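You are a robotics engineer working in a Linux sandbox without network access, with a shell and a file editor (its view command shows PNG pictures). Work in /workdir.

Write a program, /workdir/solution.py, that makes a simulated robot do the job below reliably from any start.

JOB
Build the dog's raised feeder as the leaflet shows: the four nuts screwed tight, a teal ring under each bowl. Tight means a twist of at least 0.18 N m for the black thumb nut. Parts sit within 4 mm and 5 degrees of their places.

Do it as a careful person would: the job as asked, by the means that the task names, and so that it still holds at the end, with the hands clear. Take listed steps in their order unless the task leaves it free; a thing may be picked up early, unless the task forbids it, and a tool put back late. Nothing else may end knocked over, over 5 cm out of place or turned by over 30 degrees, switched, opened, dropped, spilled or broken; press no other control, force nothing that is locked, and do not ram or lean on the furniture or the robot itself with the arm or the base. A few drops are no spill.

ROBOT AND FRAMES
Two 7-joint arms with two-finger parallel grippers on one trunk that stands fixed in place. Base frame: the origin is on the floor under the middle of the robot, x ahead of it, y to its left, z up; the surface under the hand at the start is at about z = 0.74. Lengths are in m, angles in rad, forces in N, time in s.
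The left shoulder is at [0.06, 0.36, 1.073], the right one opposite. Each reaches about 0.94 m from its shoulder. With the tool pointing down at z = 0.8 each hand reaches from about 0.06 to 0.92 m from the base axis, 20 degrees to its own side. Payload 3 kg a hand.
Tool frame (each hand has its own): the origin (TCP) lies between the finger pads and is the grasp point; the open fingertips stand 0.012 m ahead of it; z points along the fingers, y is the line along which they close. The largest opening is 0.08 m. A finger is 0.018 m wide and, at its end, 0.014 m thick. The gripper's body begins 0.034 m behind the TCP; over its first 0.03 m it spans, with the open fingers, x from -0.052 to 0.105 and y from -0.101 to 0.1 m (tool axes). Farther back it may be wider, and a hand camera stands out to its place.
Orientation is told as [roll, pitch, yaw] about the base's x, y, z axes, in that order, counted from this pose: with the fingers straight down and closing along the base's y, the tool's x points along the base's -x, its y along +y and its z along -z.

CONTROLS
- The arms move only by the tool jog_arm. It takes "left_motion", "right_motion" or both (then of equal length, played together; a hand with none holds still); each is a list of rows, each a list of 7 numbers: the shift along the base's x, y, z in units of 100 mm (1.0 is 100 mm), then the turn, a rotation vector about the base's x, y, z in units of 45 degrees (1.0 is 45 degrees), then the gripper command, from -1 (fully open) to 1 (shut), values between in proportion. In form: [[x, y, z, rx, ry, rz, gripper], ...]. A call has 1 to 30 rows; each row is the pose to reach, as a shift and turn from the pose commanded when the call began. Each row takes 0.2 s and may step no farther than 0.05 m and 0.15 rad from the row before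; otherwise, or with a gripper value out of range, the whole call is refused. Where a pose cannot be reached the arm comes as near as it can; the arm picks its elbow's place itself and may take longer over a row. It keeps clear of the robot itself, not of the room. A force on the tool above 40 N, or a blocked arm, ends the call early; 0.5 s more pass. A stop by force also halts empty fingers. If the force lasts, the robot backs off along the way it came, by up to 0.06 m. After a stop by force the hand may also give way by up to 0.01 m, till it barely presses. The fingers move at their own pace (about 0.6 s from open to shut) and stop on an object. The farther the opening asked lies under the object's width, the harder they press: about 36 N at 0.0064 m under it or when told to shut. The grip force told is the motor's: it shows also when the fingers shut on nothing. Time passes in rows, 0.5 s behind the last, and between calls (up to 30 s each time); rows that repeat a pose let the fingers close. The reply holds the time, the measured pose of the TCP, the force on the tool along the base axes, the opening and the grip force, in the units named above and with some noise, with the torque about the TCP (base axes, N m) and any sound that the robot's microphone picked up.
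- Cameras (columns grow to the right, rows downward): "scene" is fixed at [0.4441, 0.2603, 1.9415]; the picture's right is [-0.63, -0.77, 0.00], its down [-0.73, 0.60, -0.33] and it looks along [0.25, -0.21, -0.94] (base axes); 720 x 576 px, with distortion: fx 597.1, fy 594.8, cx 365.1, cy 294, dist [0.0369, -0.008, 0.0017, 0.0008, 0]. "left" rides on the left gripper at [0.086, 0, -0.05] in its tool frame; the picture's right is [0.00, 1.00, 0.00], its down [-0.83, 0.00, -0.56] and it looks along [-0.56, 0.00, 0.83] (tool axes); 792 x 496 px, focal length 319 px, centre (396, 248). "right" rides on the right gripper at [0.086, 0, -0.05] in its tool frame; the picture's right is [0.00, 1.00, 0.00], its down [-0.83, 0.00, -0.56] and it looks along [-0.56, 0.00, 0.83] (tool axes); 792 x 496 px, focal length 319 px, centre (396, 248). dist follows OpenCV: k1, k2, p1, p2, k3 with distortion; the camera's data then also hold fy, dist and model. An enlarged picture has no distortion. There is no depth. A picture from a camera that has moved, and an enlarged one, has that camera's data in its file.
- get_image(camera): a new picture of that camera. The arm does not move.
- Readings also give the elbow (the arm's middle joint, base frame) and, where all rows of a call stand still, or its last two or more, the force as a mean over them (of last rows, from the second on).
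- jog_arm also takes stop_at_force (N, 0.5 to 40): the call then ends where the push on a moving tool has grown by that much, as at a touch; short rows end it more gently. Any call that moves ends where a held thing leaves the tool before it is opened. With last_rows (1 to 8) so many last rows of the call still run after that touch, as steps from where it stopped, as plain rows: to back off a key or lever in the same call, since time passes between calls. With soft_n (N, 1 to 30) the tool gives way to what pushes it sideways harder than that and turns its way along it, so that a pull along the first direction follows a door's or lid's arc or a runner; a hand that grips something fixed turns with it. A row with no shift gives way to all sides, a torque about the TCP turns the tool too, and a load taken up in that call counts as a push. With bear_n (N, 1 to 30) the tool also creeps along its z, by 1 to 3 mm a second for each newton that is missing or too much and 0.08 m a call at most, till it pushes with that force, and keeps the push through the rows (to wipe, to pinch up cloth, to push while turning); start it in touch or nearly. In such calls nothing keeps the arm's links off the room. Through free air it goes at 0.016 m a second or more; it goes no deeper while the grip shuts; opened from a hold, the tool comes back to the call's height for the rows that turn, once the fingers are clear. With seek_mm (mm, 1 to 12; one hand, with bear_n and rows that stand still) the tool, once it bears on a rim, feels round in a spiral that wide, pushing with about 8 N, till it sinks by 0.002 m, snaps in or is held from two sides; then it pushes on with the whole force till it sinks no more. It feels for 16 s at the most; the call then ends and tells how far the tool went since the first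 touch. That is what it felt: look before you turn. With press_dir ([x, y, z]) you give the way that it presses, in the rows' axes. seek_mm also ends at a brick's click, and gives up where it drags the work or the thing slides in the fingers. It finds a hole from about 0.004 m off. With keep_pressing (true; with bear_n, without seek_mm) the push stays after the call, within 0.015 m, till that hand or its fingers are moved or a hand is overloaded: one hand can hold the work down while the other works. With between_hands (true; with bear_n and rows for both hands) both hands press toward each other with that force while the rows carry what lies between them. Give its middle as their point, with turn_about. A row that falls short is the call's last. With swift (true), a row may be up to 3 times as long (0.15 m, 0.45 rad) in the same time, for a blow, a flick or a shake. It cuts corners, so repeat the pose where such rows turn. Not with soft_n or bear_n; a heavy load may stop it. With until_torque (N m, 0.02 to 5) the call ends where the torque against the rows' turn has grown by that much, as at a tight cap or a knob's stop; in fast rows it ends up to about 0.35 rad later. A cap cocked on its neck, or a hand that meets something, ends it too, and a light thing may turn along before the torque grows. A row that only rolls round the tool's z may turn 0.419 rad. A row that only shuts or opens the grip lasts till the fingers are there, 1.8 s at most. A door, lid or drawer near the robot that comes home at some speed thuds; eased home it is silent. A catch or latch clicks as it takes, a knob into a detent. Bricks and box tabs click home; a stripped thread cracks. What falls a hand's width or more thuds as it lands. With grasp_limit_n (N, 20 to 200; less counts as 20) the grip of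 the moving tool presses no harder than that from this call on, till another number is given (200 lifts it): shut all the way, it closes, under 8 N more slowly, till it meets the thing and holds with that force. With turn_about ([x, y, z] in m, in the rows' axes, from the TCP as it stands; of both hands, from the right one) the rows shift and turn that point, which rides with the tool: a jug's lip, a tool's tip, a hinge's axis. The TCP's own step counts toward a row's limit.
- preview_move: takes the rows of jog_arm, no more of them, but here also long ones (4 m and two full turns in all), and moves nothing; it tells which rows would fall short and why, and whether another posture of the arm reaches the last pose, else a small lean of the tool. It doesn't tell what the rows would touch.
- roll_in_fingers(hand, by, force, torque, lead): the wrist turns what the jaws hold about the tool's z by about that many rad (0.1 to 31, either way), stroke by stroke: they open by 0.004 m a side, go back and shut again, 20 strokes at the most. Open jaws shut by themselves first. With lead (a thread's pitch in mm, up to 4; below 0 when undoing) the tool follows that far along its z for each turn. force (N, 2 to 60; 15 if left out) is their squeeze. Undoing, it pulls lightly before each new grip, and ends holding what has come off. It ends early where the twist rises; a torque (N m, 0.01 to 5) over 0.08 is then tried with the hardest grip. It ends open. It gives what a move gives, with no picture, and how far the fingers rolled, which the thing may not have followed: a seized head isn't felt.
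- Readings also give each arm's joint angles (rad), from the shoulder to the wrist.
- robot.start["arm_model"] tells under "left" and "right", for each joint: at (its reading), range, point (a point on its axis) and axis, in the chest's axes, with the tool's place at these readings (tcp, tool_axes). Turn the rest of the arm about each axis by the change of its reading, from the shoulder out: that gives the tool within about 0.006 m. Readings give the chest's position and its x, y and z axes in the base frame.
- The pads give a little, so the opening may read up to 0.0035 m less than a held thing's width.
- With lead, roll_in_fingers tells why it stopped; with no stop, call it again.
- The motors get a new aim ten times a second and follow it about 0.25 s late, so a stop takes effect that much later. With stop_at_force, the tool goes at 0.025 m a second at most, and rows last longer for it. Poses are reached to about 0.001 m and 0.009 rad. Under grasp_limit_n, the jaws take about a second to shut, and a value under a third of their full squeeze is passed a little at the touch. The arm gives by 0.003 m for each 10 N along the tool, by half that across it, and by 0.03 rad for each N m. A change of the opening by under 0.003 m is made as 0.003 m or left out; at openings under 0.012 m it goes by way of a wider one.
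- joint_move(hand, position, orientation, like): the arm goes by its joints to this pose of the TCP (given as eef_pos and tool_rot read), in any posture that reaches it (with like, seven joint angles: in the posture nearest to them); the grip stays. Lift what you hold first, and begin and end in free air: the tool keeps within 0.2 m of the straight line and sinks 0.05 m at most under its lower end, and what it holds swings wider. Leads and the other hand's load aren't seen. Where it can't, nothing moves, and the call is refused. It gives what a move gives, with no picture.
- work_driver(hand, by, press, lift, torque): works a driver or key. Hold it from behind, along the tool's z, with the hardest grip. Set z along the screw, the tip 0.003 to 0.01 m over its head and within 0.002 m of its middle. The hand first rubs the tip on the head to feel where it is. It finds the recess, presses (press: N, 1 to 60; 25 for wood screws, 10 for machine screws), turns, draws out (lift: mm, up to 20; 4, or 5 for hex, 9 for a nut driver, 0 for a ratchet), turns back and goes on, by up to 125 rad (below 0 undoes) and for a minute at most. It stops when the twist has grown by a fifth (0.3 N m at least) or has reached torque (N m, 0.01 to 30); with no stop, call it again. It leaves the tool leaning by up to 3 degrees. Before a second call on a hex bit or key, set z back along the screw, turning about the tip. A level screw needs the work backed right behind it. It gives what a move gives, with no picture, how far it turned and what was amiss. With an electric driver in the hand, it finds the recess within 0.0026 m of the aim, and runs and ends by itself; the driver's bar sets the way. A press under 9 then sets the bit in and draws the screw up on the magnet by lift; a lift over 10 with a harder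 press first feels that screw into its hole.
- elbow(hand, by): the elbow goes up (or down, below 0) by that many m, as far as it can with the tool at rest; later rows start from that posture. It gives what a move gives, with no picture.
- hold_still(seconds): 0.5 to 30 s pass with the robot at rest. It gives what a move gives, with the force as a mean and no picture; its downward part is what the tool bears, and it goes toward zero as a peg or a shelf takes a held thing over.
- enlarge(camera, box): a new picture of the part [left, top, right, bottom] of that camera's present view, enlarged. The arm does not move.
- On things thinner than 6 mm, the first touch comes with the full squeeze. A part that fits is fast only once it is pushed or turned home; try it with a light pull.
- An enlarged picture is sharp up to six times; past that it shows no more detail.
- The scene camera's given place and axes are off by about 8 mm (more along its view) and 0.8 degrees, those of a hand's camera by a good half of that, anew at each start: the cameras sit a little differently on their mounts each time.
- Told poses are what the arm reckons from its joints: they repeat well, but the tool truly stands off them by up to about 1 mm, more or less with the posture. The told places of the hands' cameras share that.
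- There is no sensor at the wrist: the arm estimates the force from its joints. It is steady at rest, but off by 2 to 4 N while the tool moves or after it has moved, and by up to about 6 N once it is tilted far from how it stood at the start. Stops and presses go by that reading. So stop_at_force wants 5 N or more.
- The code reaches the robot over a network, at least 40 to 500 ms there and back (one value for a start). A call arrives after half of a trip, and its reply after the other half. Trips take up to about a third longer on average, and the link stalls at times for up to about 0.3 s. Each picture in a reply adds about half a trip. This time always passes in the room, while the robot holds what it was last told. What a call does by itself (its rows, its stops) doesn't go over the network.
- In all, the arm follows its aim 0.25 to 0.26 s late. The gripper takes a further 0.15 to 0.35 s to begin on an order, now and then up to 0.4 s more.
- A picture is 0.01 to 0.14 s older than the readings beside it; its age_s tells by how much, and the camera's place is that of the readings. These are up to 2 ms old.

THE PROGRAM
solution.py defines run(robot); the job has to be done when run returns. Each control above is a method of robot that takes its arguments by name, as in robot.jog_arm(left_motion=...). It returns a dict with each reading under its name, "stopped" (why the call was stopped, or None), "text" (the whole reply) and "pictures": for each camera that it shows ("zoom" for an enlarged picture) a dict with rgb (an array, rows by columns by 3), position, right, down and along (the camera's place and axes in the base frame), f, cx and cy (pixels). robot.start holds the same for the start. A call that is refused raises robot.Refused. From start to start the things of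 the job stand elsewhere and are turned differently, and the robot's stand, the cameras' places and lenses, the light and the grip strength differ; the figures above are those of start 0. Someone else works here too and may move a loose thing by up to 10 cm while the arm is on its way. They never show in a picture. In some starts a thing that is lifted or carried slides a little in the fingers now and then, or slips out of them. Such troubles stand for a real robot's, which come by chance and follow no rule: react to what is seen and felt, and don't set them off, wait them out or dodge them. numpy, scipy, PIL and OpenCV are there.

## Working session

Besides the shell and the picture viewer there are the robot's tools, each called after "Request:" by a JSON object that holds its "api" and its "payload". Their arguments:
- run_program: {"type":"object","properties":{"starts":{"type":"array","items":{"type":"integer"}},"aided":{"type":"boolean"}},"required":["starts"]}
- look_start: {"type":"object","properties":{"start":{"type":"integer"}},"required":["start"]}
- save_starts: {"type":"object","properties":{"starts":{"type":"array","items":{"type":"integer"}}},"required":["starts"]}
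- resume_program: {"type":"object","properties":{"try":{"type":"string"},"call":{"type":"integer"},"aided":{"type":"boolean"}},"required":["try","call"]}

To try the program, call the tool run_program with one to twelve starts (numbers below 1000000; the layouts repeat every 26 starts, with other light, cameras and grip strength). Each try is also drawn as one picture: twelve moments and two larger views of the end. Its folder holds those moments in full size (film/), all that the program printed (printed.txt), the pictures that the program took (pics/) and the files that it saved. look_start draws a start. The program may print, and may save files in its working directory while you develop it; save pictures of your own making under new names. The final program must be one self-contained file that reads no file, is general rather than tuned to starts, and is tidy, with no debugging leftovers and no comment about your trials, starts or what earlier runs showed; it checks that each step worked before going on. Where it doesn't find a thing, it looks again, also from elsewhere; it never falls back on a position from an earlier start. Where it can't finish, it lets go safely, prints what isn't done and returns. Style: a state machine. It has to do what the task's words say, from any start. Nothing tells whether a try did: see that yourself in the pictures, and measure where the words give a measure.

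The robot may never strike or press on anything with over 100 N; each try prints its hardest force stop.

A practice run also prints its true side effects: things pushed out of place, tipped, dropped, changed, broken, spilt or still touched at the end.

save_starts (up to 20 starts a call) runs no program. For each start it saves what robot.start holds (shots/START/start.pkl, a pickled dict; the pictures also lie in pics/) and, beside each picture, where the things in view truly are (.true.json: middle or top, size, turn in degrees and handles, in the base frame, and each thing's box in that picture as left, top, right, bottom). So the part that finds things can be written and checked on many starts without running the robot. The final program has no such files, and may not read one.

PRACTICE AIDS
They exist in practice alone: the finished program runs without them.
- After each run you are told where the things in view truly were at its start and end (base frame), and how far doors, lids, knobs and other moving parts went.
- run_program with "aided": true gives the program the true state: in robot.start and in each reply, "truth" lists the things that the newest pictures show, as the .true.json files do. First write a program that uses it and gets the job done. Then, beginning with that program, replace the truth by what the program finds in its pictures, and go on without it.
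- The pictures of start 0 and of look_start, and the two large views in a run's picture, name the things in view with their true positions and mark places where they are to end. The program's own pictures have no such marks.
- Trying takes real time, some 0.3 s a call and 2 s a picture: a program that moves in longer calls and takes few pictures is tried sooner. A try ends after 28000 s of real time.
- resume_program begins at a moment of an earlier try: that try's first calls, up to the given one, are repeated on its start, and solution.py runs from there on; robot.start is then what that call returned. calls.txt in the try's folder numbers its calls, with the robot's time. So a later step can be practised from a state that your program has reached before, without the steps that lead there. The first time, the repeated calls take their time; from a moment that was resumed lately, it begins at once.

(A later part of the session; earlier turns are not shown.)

```bash
cd /workdir/dev; sed -n 1,420p src/f_job.py
```

```text
# ---------------------------------------------------------------- the job

CRUISE = 0.96
TWIST, LEAST_TWIST = 0.35, 0.26  # N m; well over the 0.18 asked for, as the wrist only estimates it
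NUT_TOP = 0.861  # of a nut that is screwed down
FINGERTIPS = 12 * MM
JIGGLE = 2.5 * MM * np.repeat([X, -X, X, 0 * X, Y, -Y, Y, 0 * Y], 2, 0)
MOST_STEPS, MOST_TROUBLES = 80, 16


def station(x, y, z, tilt=0, yaw=0):
    return frame((x, y, z)) @ turn(Z, yaw * DEG) @ turn(Y, -tilt * DEG) @ DOWN


REST = {"left": station(0.45, 0.48, 1.08), "right": station(0.45, -0.48, 1.08)}
# Where the left and the right hand look from: at first, then from nearer, then from the sides.
TOURS = [[(station(0.56, 0.25, 1.05), station(0.56, -0.25, 1.05)),
          (station(0.68, 0.15, 1.06, -10), station(0.68, -0.42, 1.06, -10)),
          (station(0.68, 0.45, 1.06, -10), station(0.68, -0.12, 1.06, -10)),
          (station(0.80, 0.30, 1.00, 8), station(0.78, -0.25, 1.00, 8))],
         [(station(x, y, 0.98, tilt), station(x, y - 0.55, 0.98, tilt))
          for x, tilt in ((0.62, -15), (0.74, 0)) for y in (0.08, 0.28, 0.48)],
         [(station(x, 0.4, 0.98, 0, -90), station(x, -0.3, 0.98, 0, 90)) for x in (0.6, 0.8)]]


class State(Enum):
    CALIBRATE = auto()
    SURVEY = auto()
    DECIDE = auto()
    DRAW_NEAR = auto()
    FETCH = auto()
    CARRY = auto()
    LOWER = auto()
    RELEASE = auto()
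    TIGHTEN = auto()
    RECOVER = auto()
    FINISH = auto()


class Job:
    """The state machine: each state is a method that returns the next state."""

    def __init__(self, robot):
        self.rig, self.bench = Rig(robot), Bench()
        self.plan, self.carrying = None, False
        self.steps = self.troubles = 0
        self.surveyed, self.doubted = False, []

    def run(self):
        state = State.CALIBRATE
        while state:
            try:
                state = getattr(self, state.name.lower())()
            except (Trouble, self.rig.robot.Refused) as trouble:
                print(f"{state.name.lower()}: {trouble}")
                self.troubles += 1
                if state is State.FINISH or self.troubles > MOST_TROUBLES + 2:
                    break
                state = State.RECOVER
        for item in self.undone():
            print("Not done:", item)

    def undone(self):
        """What is still to do, in words."""
        counts = [(kind.count - len(self.bench.seated(kind)), f"{kind.name}(s) not in place") for kind in ORDER]
        counts.append((sum(not nut.tight for nut in self.bench.seated(NUT)), "nut(s) not tight"))
        return [f"{count} {what}" for count, what in counts if count]

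    # ------------------------------------------------------------ moving and looking

    def rise(self, hands, speed=0.2):
        goals = {hand: above(self.rig.aim[hand], CRUISE) for hand in hands if at(self.rig.aim[hand])[2] < CRUISE - 5 * MM}
        if goals:
            self.rig.move(goals, speed)

    def travel(self, hand, goal, speed=0.24):
        """Takes a hand over everything to a pose, the other hand out of its way."""
        self.rise(HANDS)
        other = HANDS[hand == "left"]
        if norm(at(self.rig.aim[other]) - at(REST[other])) > 0.02:
            self.rig.move({other: REST[other]})
        self.rig.move({hand: above(goal, max(at(goal)[2], CRUISE))}, speed)
        if at(goal)[2] < CRUISE:
            self.rig.move({hand: goal}, 0.15)

    def feel(self, goals, speed=0.025, force=9):
        """Lowers hands till they arrive or touch something. Returns how far from its goal the worst is."""
        self.rig.move(goals, speed, stop_at_force=force)
        return max(norm(at(self.rig.tool(hand)) - at(goal)) for hand, goal in goals.items())

    def seize(self, hand, pose, kind, width):
        """Lowers the open fingers round a part and shuts them on it."""
        self.rig.move({hand: shifted(pose, 0.04 * Z)}, 0.1)
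        if self.feel({hand: pose}) > 3 * MM:
            self.bench.spoiled.append(pose)
            raise Trouble(f"the hand did not get to the {kind.name}")
        self.rig.grip([hand], SHUT)
        if not max(width - 4 * MM, 1.5 * MM) < self.rig.read(hand, "width") < width + 4 * MM:
            self.bench.spoiled.append(pose)
            raise Trouble(f"the fingers missed the {kind.name}")

    def views(self, hand, part, rods=()):
        """A picture, and enlarged ones of the part if it is small and of the ends of these rods."""
        view, tips = self.rig.look(hand), carry(self.bench.base.pose, ROD_TIPS)
        details = [carry(part.pose, 1.5 * part.kind.body)] * part.kind.small
        details += [tips[rod] + drum(14 * MM, -20 * MM, 8 * MM) for rod in rods]
        return [view] + [self.rig.view(hand, self.rig.enlarge(hand, view, points)) for points in details]

    def cover_all(self, views, *but):
        for part in self.bench.parts:
            if part not in but:
                cover(views, part.kind, part.pose)

    def track_part(self, hand, part):
        """Fits a loose part anew from close by. Returns how it has moved.
        Where the fit is poor, the part is only believed to be there once a survey has confirmed it."""
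        old, views = part.pose, self.views(hand, part)
        self.cover_all(views, part)
        pose, score = find_near(part, self.bench, views)
        if score > (0.33 if part.kind is LEG else 0.45):
            part.pose = pose
        elif all(norm(at(old) - place) > 5 * MM for place in self.doubted):
            self.doubted.append(at(old))
            raise Trouble(f"the {part.kind.name} is not where it was")
        return part.pose @ inv(old)

    def track_frame(self, views, spot, *but):
        """Fits the base, or the top if it is on, anew: most exactly near a spot."""
        slab = (self.bench.seated(PLATE) or [self.bench.base])[0]
        self.cover_all(views, slab, *but)
        pose = find_slab(slab, views, spot)
        if pose is None:
            raise Trouble(f"the {slab.kind.name} is not where it was")
        self.bench.move_base(pose @ inv(slab.pose) @ self.bench.base.pose)

    def track_rod(self, view, rod):
        """Shifts the base to where a picture shows the tip of one of its rods."""
        self.cover_all([view], self.plan.part)
        tip = carry(self.bench.base.pose, ROD_TIPS)[rod]
        seen = find_rod(tip, view)
        if seen is None:
            raise Trouble("the rod is not where it was")
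        self.bench.move_base(shifted(self.bench.base.pose, (seen - tip) * [1, 1, 0]))

    # ------------------------------------------------------------ states

    def calibrate(self):
        for hand in HANDS:
            for pose in (station(0.6, SIDES[hand] * 0.25, 1.0), station(0.7, SIDES[hand] * 0.3, 1.0), None):
                if self.rig.calibrate(hand) > 0.6 or pose is None:
                    break
                self.rig.move({hand: pose})
        return State.SURVEY

    def survey(self):
        """Finds every part; where one is missing, looks again from elsewhere."""
        pictures, self.rig.jaws = [], dict.fromkeys(HANDS, OPEN)
        for tour in TOURS:
            for poses in tour:
                self.rig.move(dict(zip(HANDS, poses)))
                pictures += [self.rig.look(hand) for hand in HANDS]
            bench = recognise(self.bench, [picture.copy() for picture in pictures])
            if not any(map(bench.missing, (PARTS_BOARD, BOWL_BOARD, BASE, *ORDER))):
                break
        for kind in filter(bench.missing, (BASE, *ORDER)):
            print(f"Not found: {bench.missing(kind)} {kind.name}(s)")
        if bench.missing(BASE):
            return State.FINISH
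        self.bench, self.surveyed = bench, True
        return State.DECIDE

    def decide(self):
        """Chooses the next step. Before it ends the job, done or not, it has all looked over."""
        surveyed, self.surveyed, self.plan = self.surveyed, False, None
        self.steps += 1
        if self.steps > MOST_STEPS:
            return State.FINISH
        if self.bench.nut_to_screw():
            return State.TIGHTEN
        if self.undone():
            self.plan = self.bench.next_transfer()
            if self.plan:
                return State.FETCH
            if self.bench.shortfall():
                return State.DRAW_NEAR
        return State.FINISH if surveyed else State.SURVEY

    def draw_near(self):
        """Both hands draw the base toward the robot by its near rods."""
        def holds():
            tips = carry(self.bench.base.pose, ROD_TIPS[[0, 2]])
            return {hand: station(x, y, z - 10 * MM) for hand, (x, y, z) in zip(HANDS, tips)}

        self.rise(HANDS)
        self.rig.grip(HANDS, LEG.opening)
        self.rig.move({hand: above(pose, CRUISE) for hand, pose in holds().items()})
        self.track_frame([self.rig.look(hand) for hand in HANDS], at(self.bench.base.pose))
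        self.rig.move({hand: shifted(pose, 0.03 * Z) for hand, pose in holds().items()}, 0.15)
        if self.feel(holds()) > 4 * MM:
            raise Trouble("something is in the fingers' way")
        self.rig.grip(HANDS, SHUT)
        if any(abs(self.rig.read(hand, "width") - 7 * MM) > 4 * MM for hand in HANDS):
            raise Trouble("a hand missed its rod")
        drawn = self.bench.drawn_base().pose
        self.rig.move({hand: drawn @ inv(self.bench.base.pose) @ self.rig.aim[hand] for hand in HANDS}, 0.02)
        self.bench.move_base(drawn)
        self.rig.grip(HANDS, LEG.opening)
        self.rise(HANDS)
        self.track_frame([self.rig.look(hand) for hand in HANDS], at(self.bench.base.pose))
        return State.DECIDE

    def fetch(self):
        """Looks at the part from close by, takes it and lifts it."""
        plan, rig = self.plan, self.rig
        hand, kind = plan.hand, plan.part.kind
        width, rig.jaws[hand] = kind.jaws(plan.hold)
        self.travel(hand, shifted(plan.pick, (0.13 if kind is PLATE else 0.06) * Z))
        change = self.track_part(hand, plan.part)
        if norm(turn_between(np.eye(4), change)) > 15 * DEG:
            return State.DECIDE
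        plan.pick = change @ plan.pick
        self.seize(hand, plan.pick, kind, width)
        self.carrying = True
        self.rise([hand], 0.12)
        return State.CARRY

    def carry(self):
        """Brings the part over its target, and measures both there."""
        plan = self.plan
        hand, kind, target = plan.hand, plan.part.kind, plan.target
        self.travel(hand, self.hover(ROD_TIP + 0.03), 0.24 if kind.small else 0.15)
        rods = ([1, 3] if kind is PLATE else [target.seat]) if plan.onto_rods else []
        views = self.views(hand, Part(kind, self.rig.tool(hand) @ plan.hold), rods)
        plan.hold = find_hold(kind, plan.hold, views, 0.03 if plan.misses else 0.2)
        cover(views, kind, views[0].tool @ plan.hold)
        if target.seat is not None:
            self.track_frame(views[:1], at(target.pose), plan.part)
            if kind.small:
                self.track_rod(views[-1], target.seat)
            target.pose = self.bench.seat(kind, target.seat).pose
        cost, plan.put = self.bench.giving(hand, plan.part, plan.hold, target, plan.put, loyalty=2)
        if np.isinf(cost):
            raise Trouble(f"the {kind.name} sits too badly in the fingers")
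        return State.LOWER

    def hover(self, height):
        """The tool's pose over the target with the held part's lowest point at this height."""
        plan = self.plan
        lowest = carry(plan.put @ plan.hold, plan.part.kind.body)[:, 2].min()
        return shifted(plan.put, (height - lowest) * Z)

    def lower(self):
        """Lowers the part to its target. If it does not get there, it is lifted for a new look."""
        plan, rig, hand = self.plan, self.rig, self.plan.hand
        rig.move({hand: self.hover(ROD_TIP + 0.02)}, 0.1)
        if plan.onto_rods:
            rig.move({hand: self.hover(ROD_TIP + 4 * MM)}, 0.05)
            arrived = self.thread(self.hover(ROD_TIP - 7 * MM), 0.007, 7, 1) and self.thread(plan.put, 0.02, 10, 2)
        else:
            rig.move({hand: shifted(plan.put, min(0.025, at(rig.aim[hand])[2] - at(plan.put)[2]) * Z)}, 0.1)
            arrived = self.feel({hand: plan.put}, 0.02, 12) < 4 * MM
        if arrived:
            if plan.target.seat is not None and plan.part.kind in (PLATE, RING):
                self.ease_home()
            return State.RELEASE
        plan.misses += 1
        if plan.misses == 3:
            self.bench.spoiled.append(plan.put)
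            raise Trouble(f"the {plan.part.kind.name} does not go into its place")
        self.rise([hand], 0.05)
        return State.CARRY

    def thread(self, goal, speed, force, tries):
        """Takes the part down its rods to a pose's height. Where it catches, the hand feels round
        for the way on. Returns whether it got there."""
        rig, hand, height = self.rig, self.plan.hand, at(goal)[2]
        for _ in range(tries):
            if at(rig.aim[hand])[2] > height and self.feel({hand: above(rig.aim[hand], height)}, speed, force) > 3 * MM:
                rig.jog({hand: [rig.aim[hand]] * 3}, bear_n=force + 2, seek_mm=4, press_dir=[0, 0, -1])
            if at(rig.tool(hand))[2] < height + 3 * MM:
                return True
        return False

    def ease_home(self):
        """Moves the top or a ring to and fro in its seat, so that no edge of it stays caught.
        The top is pressed down lightly meanwhile, till it lies on the legs."""
        plan, rig = self.plan, self.rig
        pressed = plan.part.kind is PLATE
        middle = above(rig.aim[plan.hand], at(plan.put)[2] - pressed * 3 * MM)
        for _ in range(3):
            rig.jog({plan.hand: shifted(middle, JIGGLE)})
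            if not pressed or at(rig.tool(plan.hand) @ plan.hold)[2] < PLATE_TOP + 1.5 * MM:
                break

    def release(self):
        """Lets the part go, draws back, and checks that it sits where it should."""
        plan = self.plan
        hand, kind, target = plan.hand, plan.part.kind, plan.target
        self.carrying = False
        self.rig.grip([hand], kind.jaws(plan.hold)[1])
        self.bench = self.bench.changed(plan.part, target)
        self.rise([hand], 0.15)
        if plan.put[2, 0] < -0.2:  # the camera is on the low side, and would look past the part
            self.rig.move({hand: above(self.rig.aim[hand] @ frame(-0.1 * Z), CRUISE)}, 0.15)
        if target.seat is None:
            self.track_part(hand, target)
        else:
            views = self.views(hand, target)
            self.track_frame([views[0].copy()], at(target.pose))
            self.cover_all(views, target)
            if not find_seated(kind, target.pose, views):
                raise Trouble(f"the {kind.name} does not sit in its place")
        return State.DECIDE

    def tighten(self):
        """Screws a nut on with an upright hand till the twist is reached, then feels whether it is down.
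        It counts as tight once two other nuts were down before it, so that the top cannot settle."""
        def over_nut(height):
            return station(*at(nut.pose)[:2], height, 0, coordinates(hand, nut.pose)[3] / DEG)

        nut, rig = self.bench.nut_to_screw(), self.rig
        hand = min(HANDS, key=lambda hand: norm(at(nut.pose) - SHOULDERS[hand]))
        nut.tries += 1
        rig.jaws[hand] = NUT.opening
        self.travel(hand, over_nut(0.92))
        self.track_frame([rig.look(hand)], at(nut.pose))
        self.seize(hand, over_nut(NUT_TOP + (-4 if nut.down else 3) * MM), NUT, NUT.width)
        twist = rig.screw(hand, TWIST)
        rig.grip([hand], NUT.opening)
        self.rise([hand])
        rig.unwind(hand, over_nut(CRUISE + 0.02))
        self.track_frame([rig.look(hand)], at(nut.pose))
        rig.jaws[hand] = SHUT
        rig.move({hand: over_nut(NUT_TOP + FINGERTIPS + 15 * MM)}, 0.1)
        self.feel({hand: over_nut(NUT_TOP + FINGERTIPS - 2 * MM)}, 0.01, 6)
        height = at(rig.tool(hand))[2] - FINGERTIPS
        self.rise([hand])
        if twist < LEAST_TWIST or height > NUT_TOP + 2.5 * MM:
            raise Trouble(f"the nut stopped {(height - NUT_TOP) / MM:.0f} mm over its place at {twist} N m")
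        nut.down = True
        nut.tight = sum(other.down for other in self.bench.seated(NUT)) > 2
        return State.DECIDE

    def recover(self):
        """Sets down what is still held where it came from, and frees both hands."""
        rig, plan = self.rig, self.plan
        carrying, self.carrying = self.carrying, False
        if carrying and rig.read(plan.hand, "width") > 1.5 * MM:
            self.travel(plan.hand, shifted(plan.pick, 0.05 * Z), 0.12)
            self.feel({plan.hand: shifted(plan.pick, 2 * MM * Z)})
        rig.jaws = {hand: opening or float(np.clip(rig.read(hand, "width") + 14 * MM, LEG.opening, OPEN))
                    for hand, opening in rig.jaws.items()}
        rig.jog({hand: [rig.aim[hand]] for hand in HANDS})
        self.rise(HANDS, 0.1)
        return State.SURVEY if self.troubles < MOST_TROUBLES else State.FINISH

    def finish(self):
        self.rise(HANDS)
        self.rig.move(REST)


def run(robot):
    Job(robot).run()
```

```bash
cd /workdir/dev; cat src/d_plan.py src/d_scan.py
```

```text
# ---------------------------------------------------------------- room and reach

@dataclass(eq=False)
class Part:
    kind: Kind
    pose: np.ndarray
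    seat: int = None  # which of its kind's seats it is in
    tries: int = 0    # how often a nut has been screwed
    down: bool = False
    tight: bool = False


def columns(parts):
    """The room that the parts take, as upright columns with rounded corners: rows of x, y, heading,
    half length, half width, corner radius, the offset and the radius of openings, top."""
    rows, solid = [], Kind.hollow
    for part in parts:
        kind, pose = part.kind, part.pose
        top, way = carry(pose, kind.body)[:, 2].max(), heading(pose)
        if kind.slab:
            rows.append((*at(pose)[:2], way, *kind.body[-1, :2], 0, *kind.hollow, top))
        else:
            x, y = pose[:2, 2] * kind.body[:, 2].max()
            rows.append((*at(pose)[:2], np.arctan2(y, x), np.hypot(x, y), 0, kind.radius, *kind.hollow, top))
        if kind is BASE:
            rows += [(x, y, 0, 0, 0, 4 * MM, *solid, z) for x, y, z in carry(pose, ROD_TIPS)]
        if kind is PARTS_BOARD:
            rows += [(x, y, way, 7 * MM, 0.092, 0, *solid, z) for x, y, z in carry(pose, RISERS)]
    return np.reshape(rows, (-1, 9))


def beside(points, column, hollow=False):
    """The level distance of points from a column, with its openings or without; below zero inside it."""
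    x, y, way, length, width, radius, offset, opening, _ = column
    spot = (points[..., 0] - x + 1j * (points[..., 1] - y)) * np.exp(-1j * way)
    distance = corner_distance(abs(spot.real) - length, abs(spot.imag) - width) - radius
    if hollow and opening > 0:
        return np.maximum(distance, opening - np.hypot(spot.real, abs(spot.imag) - offset))
    return distance


def corner_distance(a, b):
    return np.hypot(np.maximum(a, 0), np.maximum(b, 0)) + np.minimum(np.maximum(a, b), 0)


def ground(points, obstacles):
    """The height of what lies under each point."""
    level = np.full(points.shape[:-1], TABLE)
    for column in obstacles:
        level = np.where(beside(points, column, True) < 0, np.maximum(level, column[-1]), level)
    return level


def clearance(points, radii, obstacles, enough=30 * MM):
    """For each set of balls, its least distance from the obstacles. The height of a bare point
    (a fingertip) is well known, and so counts three times."""
    worth, bottoms = np.where(radii > 0, 1, 3), points[..., 2] - radii
    least = np.minimum(((points[..., 2] - TABLE) * worth - radii).min(1), enough)
    for column in obstacles:
        sets, balls = np.nonzero((bottoms < column[-1] + enough) & (least[:, None] > 3 * MM))
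        near = points[sets, balls]
        distance = corner_distance(beside(near, column, True), (near[:, 2] - column[-1]) * worth[balls])
        np.minimum.at(least, sets, distance - radii[balls])
    return least


def balls(x, y, z, radius):
    """Balls (x, y, z, radius) that fill a box given in mm."""
    middles = [span(low + radius, high - radius, 1.2 * radius) for low, high in (x, y, z)]
    return MM * grid(*middles, [radius])


HAND = np.concatenate([
    balls((-24, 24), (-104, 104), (-64, -32), 10), balls((-32, 32), (-104, 104), (-112, -58), 17),
    balls((-55, -26), (-20, 20), (-83, -40), 8), balls((72, 110), (-23, 23), (-83, -45), 19),
    balls((25, 85), (-14, 14), (-96, -68), 14), balls((-30, 30), (-100, 100), (-160, -100), 30),
    balls((-46, 46), (-46, 46), (-290, -90), 46)])
FINGER = MM * np.array([(x, y, z) for x in (-9, 0, 9) for y, z in (
    (0, 12), (7, 12), (14, 12), (15, 3), (16, -6), (22, -14), (27, -22), (29, -30))])
SHOULDERS = {"left": np.array([0.06, 0.36, 1.073]), "right": np.array([0.06, -0.36, 1.073])}
SIDES = {"left": 1, "right": -1}


WRIST = MM * np.array([(0, y, 0, 52) for y in (-80, -50, -20, 10, 38)]
                      + [(x, -90, 0, 36) for x in (-50, -80, -110, -140)])


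def wrist(hand, tools):
    """The wrist's pose at these poses of the tool: x leads away from the shoulder, y along its joint."""
    along = tools[:, :3, 2]
    flange = at(tools) - 0.207 * along
    joint = unit(np.cross(flange - SHOULDERS[hand], along))
    place = flange - 0.088 * np.cross(along, joint)
    way = unit(place - SHOULDERS[hand])
    return frame(place, np.stack([way, joint, np.cross(way, joint)], -1))


def hand_clearance(hand, tools, opening, obstacles):
    fingers = np.concatenate(both_fingers(FINGER, opening))
    points = [carry(tools, np.r_[HAND[:, :3], fingers]), carry(wrist(hand, tools), WRIST[:, :3])]
    return clearance(np.concatenate(points, 1), np.r_[HAND[:, 3], 0 * fingers[:, 0], WRIST[:, 3]], obstacles)


def coordinates(hand, tools):
    """Tool poses as place, swing of the fingers away from straight down, roll about them as the
    wrist counts it, and the bearing from the shoulder."""
    along, out = tools[..., :3, 2], at(tools) - SHOULDERS[hand]
    swing = unit(np.cross(-Z, along)) * np.arccos(np.clip(-along[..., 2:], -1, 1))
    bearing, middle = np.arctan2(out[..., 1], out[..., 0]), -45 * DEG * SIDES[hand]
    roll = wrapped(heading(inv(turn(swing)) @ tools @ DOWN) - bearing - middle) + middle
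    return at(tools), swing, roll, bearing


def strain(hand, tools):
    """How near the arm comes to its limits at each pose; infinite beyond them."""
    wrists = wrist(hand, tools)
    length, way = norm(at(wrists) - SHOULDERS[hand], axis=1), wrists[:, :3, 0]
    elbow = np.arccos(np.clip((length ** 2 + 0.0475) / (0.786 * length), -1, 1))
    bend = np.arccos(np.clip((way * tools[:, :3, 2]).sum(1), -1, 1)) - elbow + 21 * DEG
    roll = SIDES[hand] * coordinates(hand, tools)[2]
    slack = np.array([(0.7205 - length) / (10 * MM), bend / (12 * DEG),
                      (164 * DEG - abs(roll + 45 * DEG)) / (30 * DEG), -tools[:, 2, 2] / 0.2 - 2])
    cost = (np.maximum(slack, 0.1) ** -2).sum(0) + 0.1 * abs(roll)
    return np.where((slack > 0.3).all(0), cost, np.inf)


def easiest(hand, tools, extra, opening, obstacles):
    """The index and cost of the tool pose that is best for reach, for room and for an extra cost."""
    lowest = at(tools)[:, 2] + (tools[:, 2, :3] @ HAND[:, :3].T - HAND[:, 3]).min(1)
    able = np.flatnonzero((lowest > TABLE + 3 * MM) & (tools[:, 2, 2] < -0.4))
    best, least = 0, np.inf
    if not len(able):
        return best, least
    floor = np.full(len(tools), np.inf)
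    floor[able] = extra[able] + (strain(hand, tools[able]) + strain(hand, shifted(tools[able], 0.08 * Z))) / 2
    nearby = [column for column in obstacles if beside(at(tools[0]), column) < 0.28]
    for some in np.array_split(np.argsort(floor), len(tools) // 32 + 1):
        some = some[floor[some] < least]
        if not len(some):
            break
        room = hand_clearance(hand, tools[some], opening, nearby)
        cost = floor[some] + np.where(room > 3 * MM, (12 * MM / np.maximum(room, MM)) ** 2, np.inf)
        if cost.min() < least:
            best, least = some[cost.argmin()], cost.min()
    return best, least


# ---------------------------------------------------------------- plans

UPRIGHT_REACH = 0.79
RAISES = MM * np.array([0, 2, 4, 6, 8])


@dataclass(eq=False)
class Transfer:
    """One hand takes a part and puts it down at a target."""
    cost: float
    hand: str
    part: Part
    pick: np.ndarray    # the tool's pose
    hold: np.ndarray    # the part's pose in the tool's frame
    put: np.ndarray     # the tool's pose
    target: Part
    misses: int = 0

    @property
    def onto_rods(self):
        return self.target.seat is not None and self.part.kind in (LEG, PLATE, NUT)


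def cheapest(plans):
    return min(filter(None, plans), key=lambda plan: plan.cost, default=None)


@dataclass(eq=False)
class Bench:
    """What is known of the things on the table, and how to move them."""
    parts: list = field(default_factory=list)
    spoiled: list = field(default_factory=list)  # poses of the tool that led to trouble

    def loose(self, *kinds):
        return [part for part in self.parts if part.kind in kinds and part.seat is None]

    def seated(self, *kinds):
        return [part for part in self.parts if part.kind in kinds and part.seat is not None]

    def missing(self, kind):
        return kind.count - len(self.loose(kind) + self.seated(kind))

    @property
    def base(self):
        return self.loose(BASE)[0]

    def seat(self, kind, number):
        return Part(kind, self.base.pose @ frame(kind.seats[number]), number)

    def free_seats(self, kind):
        taken = [part.seat for part in self.seated(kind)]
        return [self.seat(kind, number) for number in range(kind.count) if number not in taken]

    def nut_to_screw(self):
        """A nut that has just been put on; once all are on, each that is not yet tight in turn."""
        due = [nut for nut in self.seated(NUT) if not nut.tight and not (nut.tries and self.free_seats(NUT))]
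        return min(due, key=lambda nut: nut.tries, default=None)

    def obstacles(self, without=None):
        return columns([part for part in self.parts if part is not without])

    def changed(self, old, new):
        return Bench([part for part in self.parts if part is not old] + [new], self.spoiled)

    def move_base(self, pose):
        change = pose @ inv(self.base.pose)
        for part in [self.base, *self.seated(*ORDER)]:
            part.pose = change @ part.pose

    def shortfall(self):
        """How far the base has to come nearer for a hand to stand upright over each rod."""
        tips = carry(self.base.pose, ROD_TIPS)
        limits = [x + np.sqrt(np.maximum(UPRIGHT_REACH ** 2 - (tips[:, 1] - y) ** 2, 0))
                  for x, y, _ in SHOULDERS.values()]
        distance = (tips[:, 0] - np.max(limits, 0)).max()
        return distance if distance > 6 * MM else 0.0

    def drawn_base(self):
        return Part(BASE, shifted(self.base.pose, -self.shortfall() * X))

    def in_the_way(self, part):
        return beside(carry(part.pose, part.kind.body), columns([self.drawn_base()])[0]).min() < 8 * MM

    def with_top_on(self):
        """The bench as it will be when the base is near and carries the legs and the top."""
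        later = Bench(self.loose(PARTS_BOARD, BOWL_BOARD, NUT, RING, BOWL) + [self.drawn_base()])
        later.parts += [seat for kind in (LEG, PLATE, NUT) for seat in later.free_seats(kind)]
        return later

    def wariness(self, tools):
        """An extra cost for poses like those that led to trouble."""
        return sum(4.0 * (norm(at(tools) - at(bad), axis=1) < 0.02) * (norm(tools - bad, axis=(1, 2)) < 0.3)
                   for bad in self.spoiled)

    def takings(self, part, grips, ideal):
        """The ways to take a part, first those whose tilt is nearest to the ideal one: the grip's cost,
        the whole cost, the hand, the tool's pose and the part's pose in the tool's frame.
        A lying nut may be taken askew: the jaws turn it straight."""
        kind, obstacles = part.kind, self.obstacles(part)
        grips = sorted([(((tilt - ideal) / 30) ** 2 + 3 * endwise(grip), grip) for tilt, grip in grips],
                       key=itemgetter(0))
        skews = np.array([0, -25, 25] if kind is NUT and quarters(part.pose) == 1 else [0]) * DEG
        turned = frame(at(part.pose)) @ turn(Z, skews)[:, None] @ frame(-at(part.pose))
        twins = flat(turned @ (part.pose if kind.slab else squared(part.pose)) @ kind.twins)
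        askew = np.repeat(skews != 0, len(kind.twins))
        shorts, ups = grid([0, 8 * MM, 13 * MM][:2 + kind.small], RAISES[:2] if kind is RING else RAISES).T[..., None]
        for (price, grip), hand in itertools.product(grips, HANDS):
            level = abs((twins @ grip)[:, 2, 1]) < 0.42
            tools = twins[level] @ grip
            picks = flat(shifted(tools, ups[..., None] * Z - shorts[..., None] * tools[:, :3, 2] * [1, 1, 0]))
            extra = np.ravel(ups / (10 * MM) + shorts / (5 * MM) + 8 * askew[level]) + self.wariness(picks)
            best, cost = easiest(hand, picks, extra, kind.jaws(inv(grip))[1], obstacles)
            if np.isfinite(cost):
                yield price, price + cost, hand, picks[best], inv(picks[best]) @ twins[level][best % len(tools)]

    def giving(self, hand, part, hold, target, near, loyalty=0.1):
        """The cost and the tool's pose for putting a held part at its target, rolled little from near.
        A nut that is only put aside may be let go on a slant: it tips into its stance."""
        kind, aside = part.kind, target.seat is None
        drops = RAISES / 2 + MM if aside else kind.drop + RAISES * (5 if kind is LEG else 1)
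        steps, slants = grid(range(len(drops)), [0, -1, 1] if aside and kind is NUT else [0]).T
        puts = target.pose @ kind.twins @ inv(hold) @ turn(Y, slants * 20 * DEG)[:, None]
        puts = flat(shifted(puts, (drops[steps] + 2.5 * MM * abs(slants))[:, None, None] * Z))
        rolling = abs(coordinates(hand, puts)[2] - coordinates(hand, near)[2])
        dropping = steps * (0.5 if kind is LEG else 2) + 5 * abs(slants)
        extra = np.repeat(dropping, len(kind.twins)) + loyalty * rolling + self.wariness(puts)
        best, cost = easiest(hand, puts, extra, kind.jaws(hold)[1], self.obstacles(part))
        return cost, puts[best]

    def transfers(self, part, targets, slack=np.inf, ideal=0):
        """For each target the best way to move the part there, or None; it stops looking when
        no grip is left that could come within the slack of the best way of all."""
        plans, costs = [None] * len(targets), np.full(len(targets), np.inf)
        for price, taking, hand, pick, hold in self.takings(part, part.kind.grips if targets else [], ideal):
            if price + 1 > min(costs.max(), costs.min() + slack):
                break
            for index in np.flatnonzero(taking + 0.5 < np.minimum(costs, costs.min() + slack)):
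                giving, put = self.giving(hand, part, hold, targets[index], pick)
                if taking + giving < costs[index]:
                    costs[index] = taking + giving
                    plans[index] = Transfer(costs[index], hand, part, pick, hold, put, targets[index])
        return plans

    def handy(self, part):
        """Whether a leg or nut is easy to take with a hand that leans: to reach far, or to right the part."""
        tilt = (30, 45, 135)[quarters(part.pose)]
        leaning = [grip for grip in part.kind.grips if grip[0] == tilt]
        return any(cost < (3.5 if tilt == 30 else 7) for _, cost, *_ in self.takings(part, leaning, tilt))

    def ready(self, part):
        """Whether a leg or nut can go on from where it is: into a seat, or to be righted further."""
        seats = self.free_seats(part.kind)
        if (quarters(part.pose) or not seats) and self.handy(part):
            return True
        return any(self.transfers(part, seats, slack=0))

    def mounting(self, kind):
        """The easiest transfer of the best pairing of loose parts and free seats."""
        seats = self.free_seats(kind)
        table = [self.transfers(part, seats) for part in self.loose(kind)]
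        pairings = ([plans[seat] for plans, seat in zip(table, order)]
                    for order in itertools.permutations(range(len(seats)), len(table)))
        return cheapest(min(pairings, key=lambda plans: sum(min(p.cost, 50) if p else 60 for p in plans)))

    def spots(self, part, board, later):
        """Places on a board to put a part down, now and for later; the roomiest first."""
        inner, level = board.kind.body[-1, :2] - 0.7 * part.kind.radius - 12 * MM, at(board.pose)[2]
        points = carry(board.pose, grid(*(span(-half, half, 6 * MM) for half in inner), [0]))
        room = np.min([beside(points, thing) - 0.5 * (thing[-1] - level) - part.kind.radius
                       for thing in np.r_[self.obstacles(part), later.obstacles(part)] if thing[-1] > level + 4 * MM], 0)
        merit = np.minimum(room, 25 * MM) - 0.05 * abs(points[:, 0] - 0.68)
        while room.max() > 0:
            best = points[np.where(room > 0, merit, -1).argmax()]
            room[norm(points - best, axis=1) < 30 * MM] = 0
            yield best

    def parking(self, part, later):
        """A transfer of a leg or nut to a place where it will be ready later, as near upright as can be."""
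        def suits(pose):
            target = Part(kind, pose)
            level = np.ptp(ground(carry(pose, 1.2 * kind.body), obstacles)) < 2 * MM
            return level and later.changed(part, target).ready(target)

        kind, now, obstacles = part.kind, quarters(part.pose), self.obstacles(part)
        spots = [list(itertools.islice((spot for spot in self.spots(part, board, later)
                                        if suits(frame(spot) @ kind.stances[0])), 8))
                 for board in self.loose(PARTS_BOARD, BOWL_BOARD, BASE)]
        for wanted in range(max(now - 1, 0), now + 1 - later.ready(part)):
            poses = [frame(spot) @ stance for some in spots for spot in some[:3 if wanted == 1 else 8]
                     for stance in kind.stances if quarters(stance) == wanted]
            targets = [Part(kind, pose) for pose in poses if not wanted or suits(pose)]
            plan = cheapest(self.transfers(part, targets, slack=0, ideal=45 * (now + wanted)))
            if plan:
                return plan
        return None

    def next_transfer(self):
        """The transfer to do next. Nuts that the base or the top would get in the way of move first."""
        kind = next(kind for kind in ORDER if self.free_seats(kind))
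        plans = []
        if kind in (LEG, PLATE):
            later = self.with_top_on()
            plans = [self.parking(nut, later) for nut in self.loose(NUT) if not later.handy(nut)]
        if kind is not PLATE or not any(plans) and not self.shortfall():
            plans.append(self.mounting(kind))
        plan = cheapest(plans)
        if self.shortfall() and kind in (LEG, PLATE):
            blocked = any(map(self.in_the_way, self.loose(LEG, NUT)))
            if plan is None and kind is LEG and blocked:
                return cheapest(self.parking(leg, self) for leg in self.loose(LEG) if self.in_the_way(leg))
            return plan if plan and (blocked or plan.cost < 4) else None
        return plan or cheapest(self.parking(part, self) for part in self.loose(kind) if kind.small)


# ---------------------------------------------------------------- taking stock

AREA = (0.53, 1.0), (-0.58, 0.66)


def resting(kind, pose, floor):
    """The pose made to rest squarely on the floor."""
    stance = kind.stances[abs(lean(kind.stances) - lean(pose)).argmin()]
    righting = turn(unit(np.cross(Z, pose[:3, 2])), lean(stance) - lean(pose))
    return frame((*at(pose)[:2], floor + at(stance)[2])) @ righting @ frame(axes=pose[:3, :3])


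def levelled(kind, pose, floor):
    """The pose made to rest squarely on the floor, as far as it nearly does."""
    square = resting(kind, pose, floor)
    if abs(lean(square) - lean(pose)) > (10 if kind.small else 1.2) * DEG:
        return pose
    return square if abs(at(square)[2] - at(pose)[2]) < 4 * MM else above(square, at(pose)[2])


def floors(kind, bench, points):
    """The height of the ground that a thing of this kind would rest on at each point."""
    if kind.slab:
        return np.full(len(points), BOARD if kind is PLATE else TABLE)
    level = ground(points, columns([part for part in bench.parts if part.kind.slab]))
    return level if kind.small else np.maximum(level, BOARD)


def find_near(part, bench, views):
    """The pose of a loose part that is within some mm of where it was seen, and how well it matches.
    A leg or nut may turn out to be in another stance."""
    def best_of(pose):
        poses = shifted(pose, MM * grid(*[span(-8, 8, 2)] * 2, [0]))
        return settle(kind, poses[evidence(kind, poses, views, 1.5 * MM, 3).argmax()], views, firm=True)

    kind, floor = part.kind, floors(part.kind, bench, at(part.pose)[None])[0]
    fits = [settle(kind, part.pose, views, firm=True), best_of(part.pose), best_of(resting(kind, part.pose, floor))]
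    if kind.small:
        others = map(best_of, frame((*at(part.pose)[:2], floor)) @ kind.stances)
        fits += [(pose, score - 0.05) for pose, score in others if score > kind.sure + 0.05]
    pose, score = max(fits, key=itemgetter(1))
    return levelled(kind, pose, floor), score


def find_loose(kind, bench, views, known):
    """Adds to the bench the loose things of a kind: first where they were, then anywhere."""
    def add(pose):
        bench.parts.append(Part(kind, levelled(kind, pose, floors(kind, bench, at(pose)[None])[0])))

    def apart(places):
        others = [part for part in bench.parts if part.kind is kind]
        return np.all([norm(places - at(part.pose), axis=-1) > 1.5 * kind.radius for part in others], 0)

    for memory in known.loose(kind) + known.seated(kind):
        pose, score = settle(kind, memory.pose, views)
        if bench.missing(kind) and score > kind.sure + 0.05 and apart(at(pose)):
            add(pose)
            cover(views, kind, pose)
    if bench.missing(kind):
        places = grid(*(span(*limits, kind.step) for limits in AREA), [0])
        places[:, 2] = floors(kind, bench, places)
        if kind is PLATE:
            places = np.r_[places, places - 13 * MM * Z]
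        solid = (BASE, PARTS_BOARD) if kind.slab else (BOWL, LEG, NUT, kind)
        for column in columns(bench.loose(*solid) + bench.seated(*solid)):
            places = places[beside(places, column) > 10 * MM]
        for pose, _ in search(kind, views, places, bench.missing(kind), kind.sure):
            add(pose)


def find_frame(known, views):
    """A bench with the base, and with the top and the legs under it if the top is on."""
    bench = Bench([], known.spoiled)
    if len(known.seated(LEG)) == LEG.count:
        bare = [view.copy() for view in views]
        for part in known.seated(NUT, RING, BOWL):
            cover(bare, part.kind, part.pose)
        tops = [settle(PLATE, known.seat(PLATE, 0).pose, bare)]
        if tops[0][1] < FAINT and known.seated(PLATE):
            places = grid(*(span(*limits, PLATE.step) for limits in AREA), [PLATE_TOP - 24 * MM])
            tops = search(PLATE, [view.copy() for view in views], places, 1, FAINT)
        for pose, score in tops:
            if score > FAINT and abs(at(pose)[2] - PLATE_TOP) < 8 * MM and lean(pose) < 3.5 * DEG:
                yaw = heading(known.base.pose) + wrapped(2 * (heading(pose) - heading(known.base.pose))) / 2
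                bench.parts = [Part(BASE, frame((*at(pose)[:2], BASE_TOP)) @ turn(Z, yaw))]
                bench.parts += bench.free_seats(LEG) + bench.free_seats(PLATE)
                cover(views, PLATE, pose)
                return bench
    find_loose(BASE, bench, views, known)
    return bench


def recognise(known, views):
    """A new bench from the pictures, helped by what was known before."""
    bench = find_frame(known, views)
    if not bench.parts:
        return bench
    for kind in (BOWL, RING, NUT) if bench.seated(PLATE) else (LEG,):
        for seat in bench.free_seats(kind):
            was = next((part for part in known.seated(kind) if part.seat == seat.seat), None)
            hidden = kind is RING and any(bowl.seat == seat.seat for bowl in bench.seated(BOWL))
            if was and (hidden or was.down) or find_seated(kind, seat.pose, views):
                bench.parts.append(replace(was or seat, pose=seat.pose))
                cover(views, kind, seat.pose)
    for kind in (PLATE, BOWL, RING, PARTS_BOARD, BOWL_BOARD, LEG, NUT):
        find_loose(kind, bench, views, known)
    return bench
```

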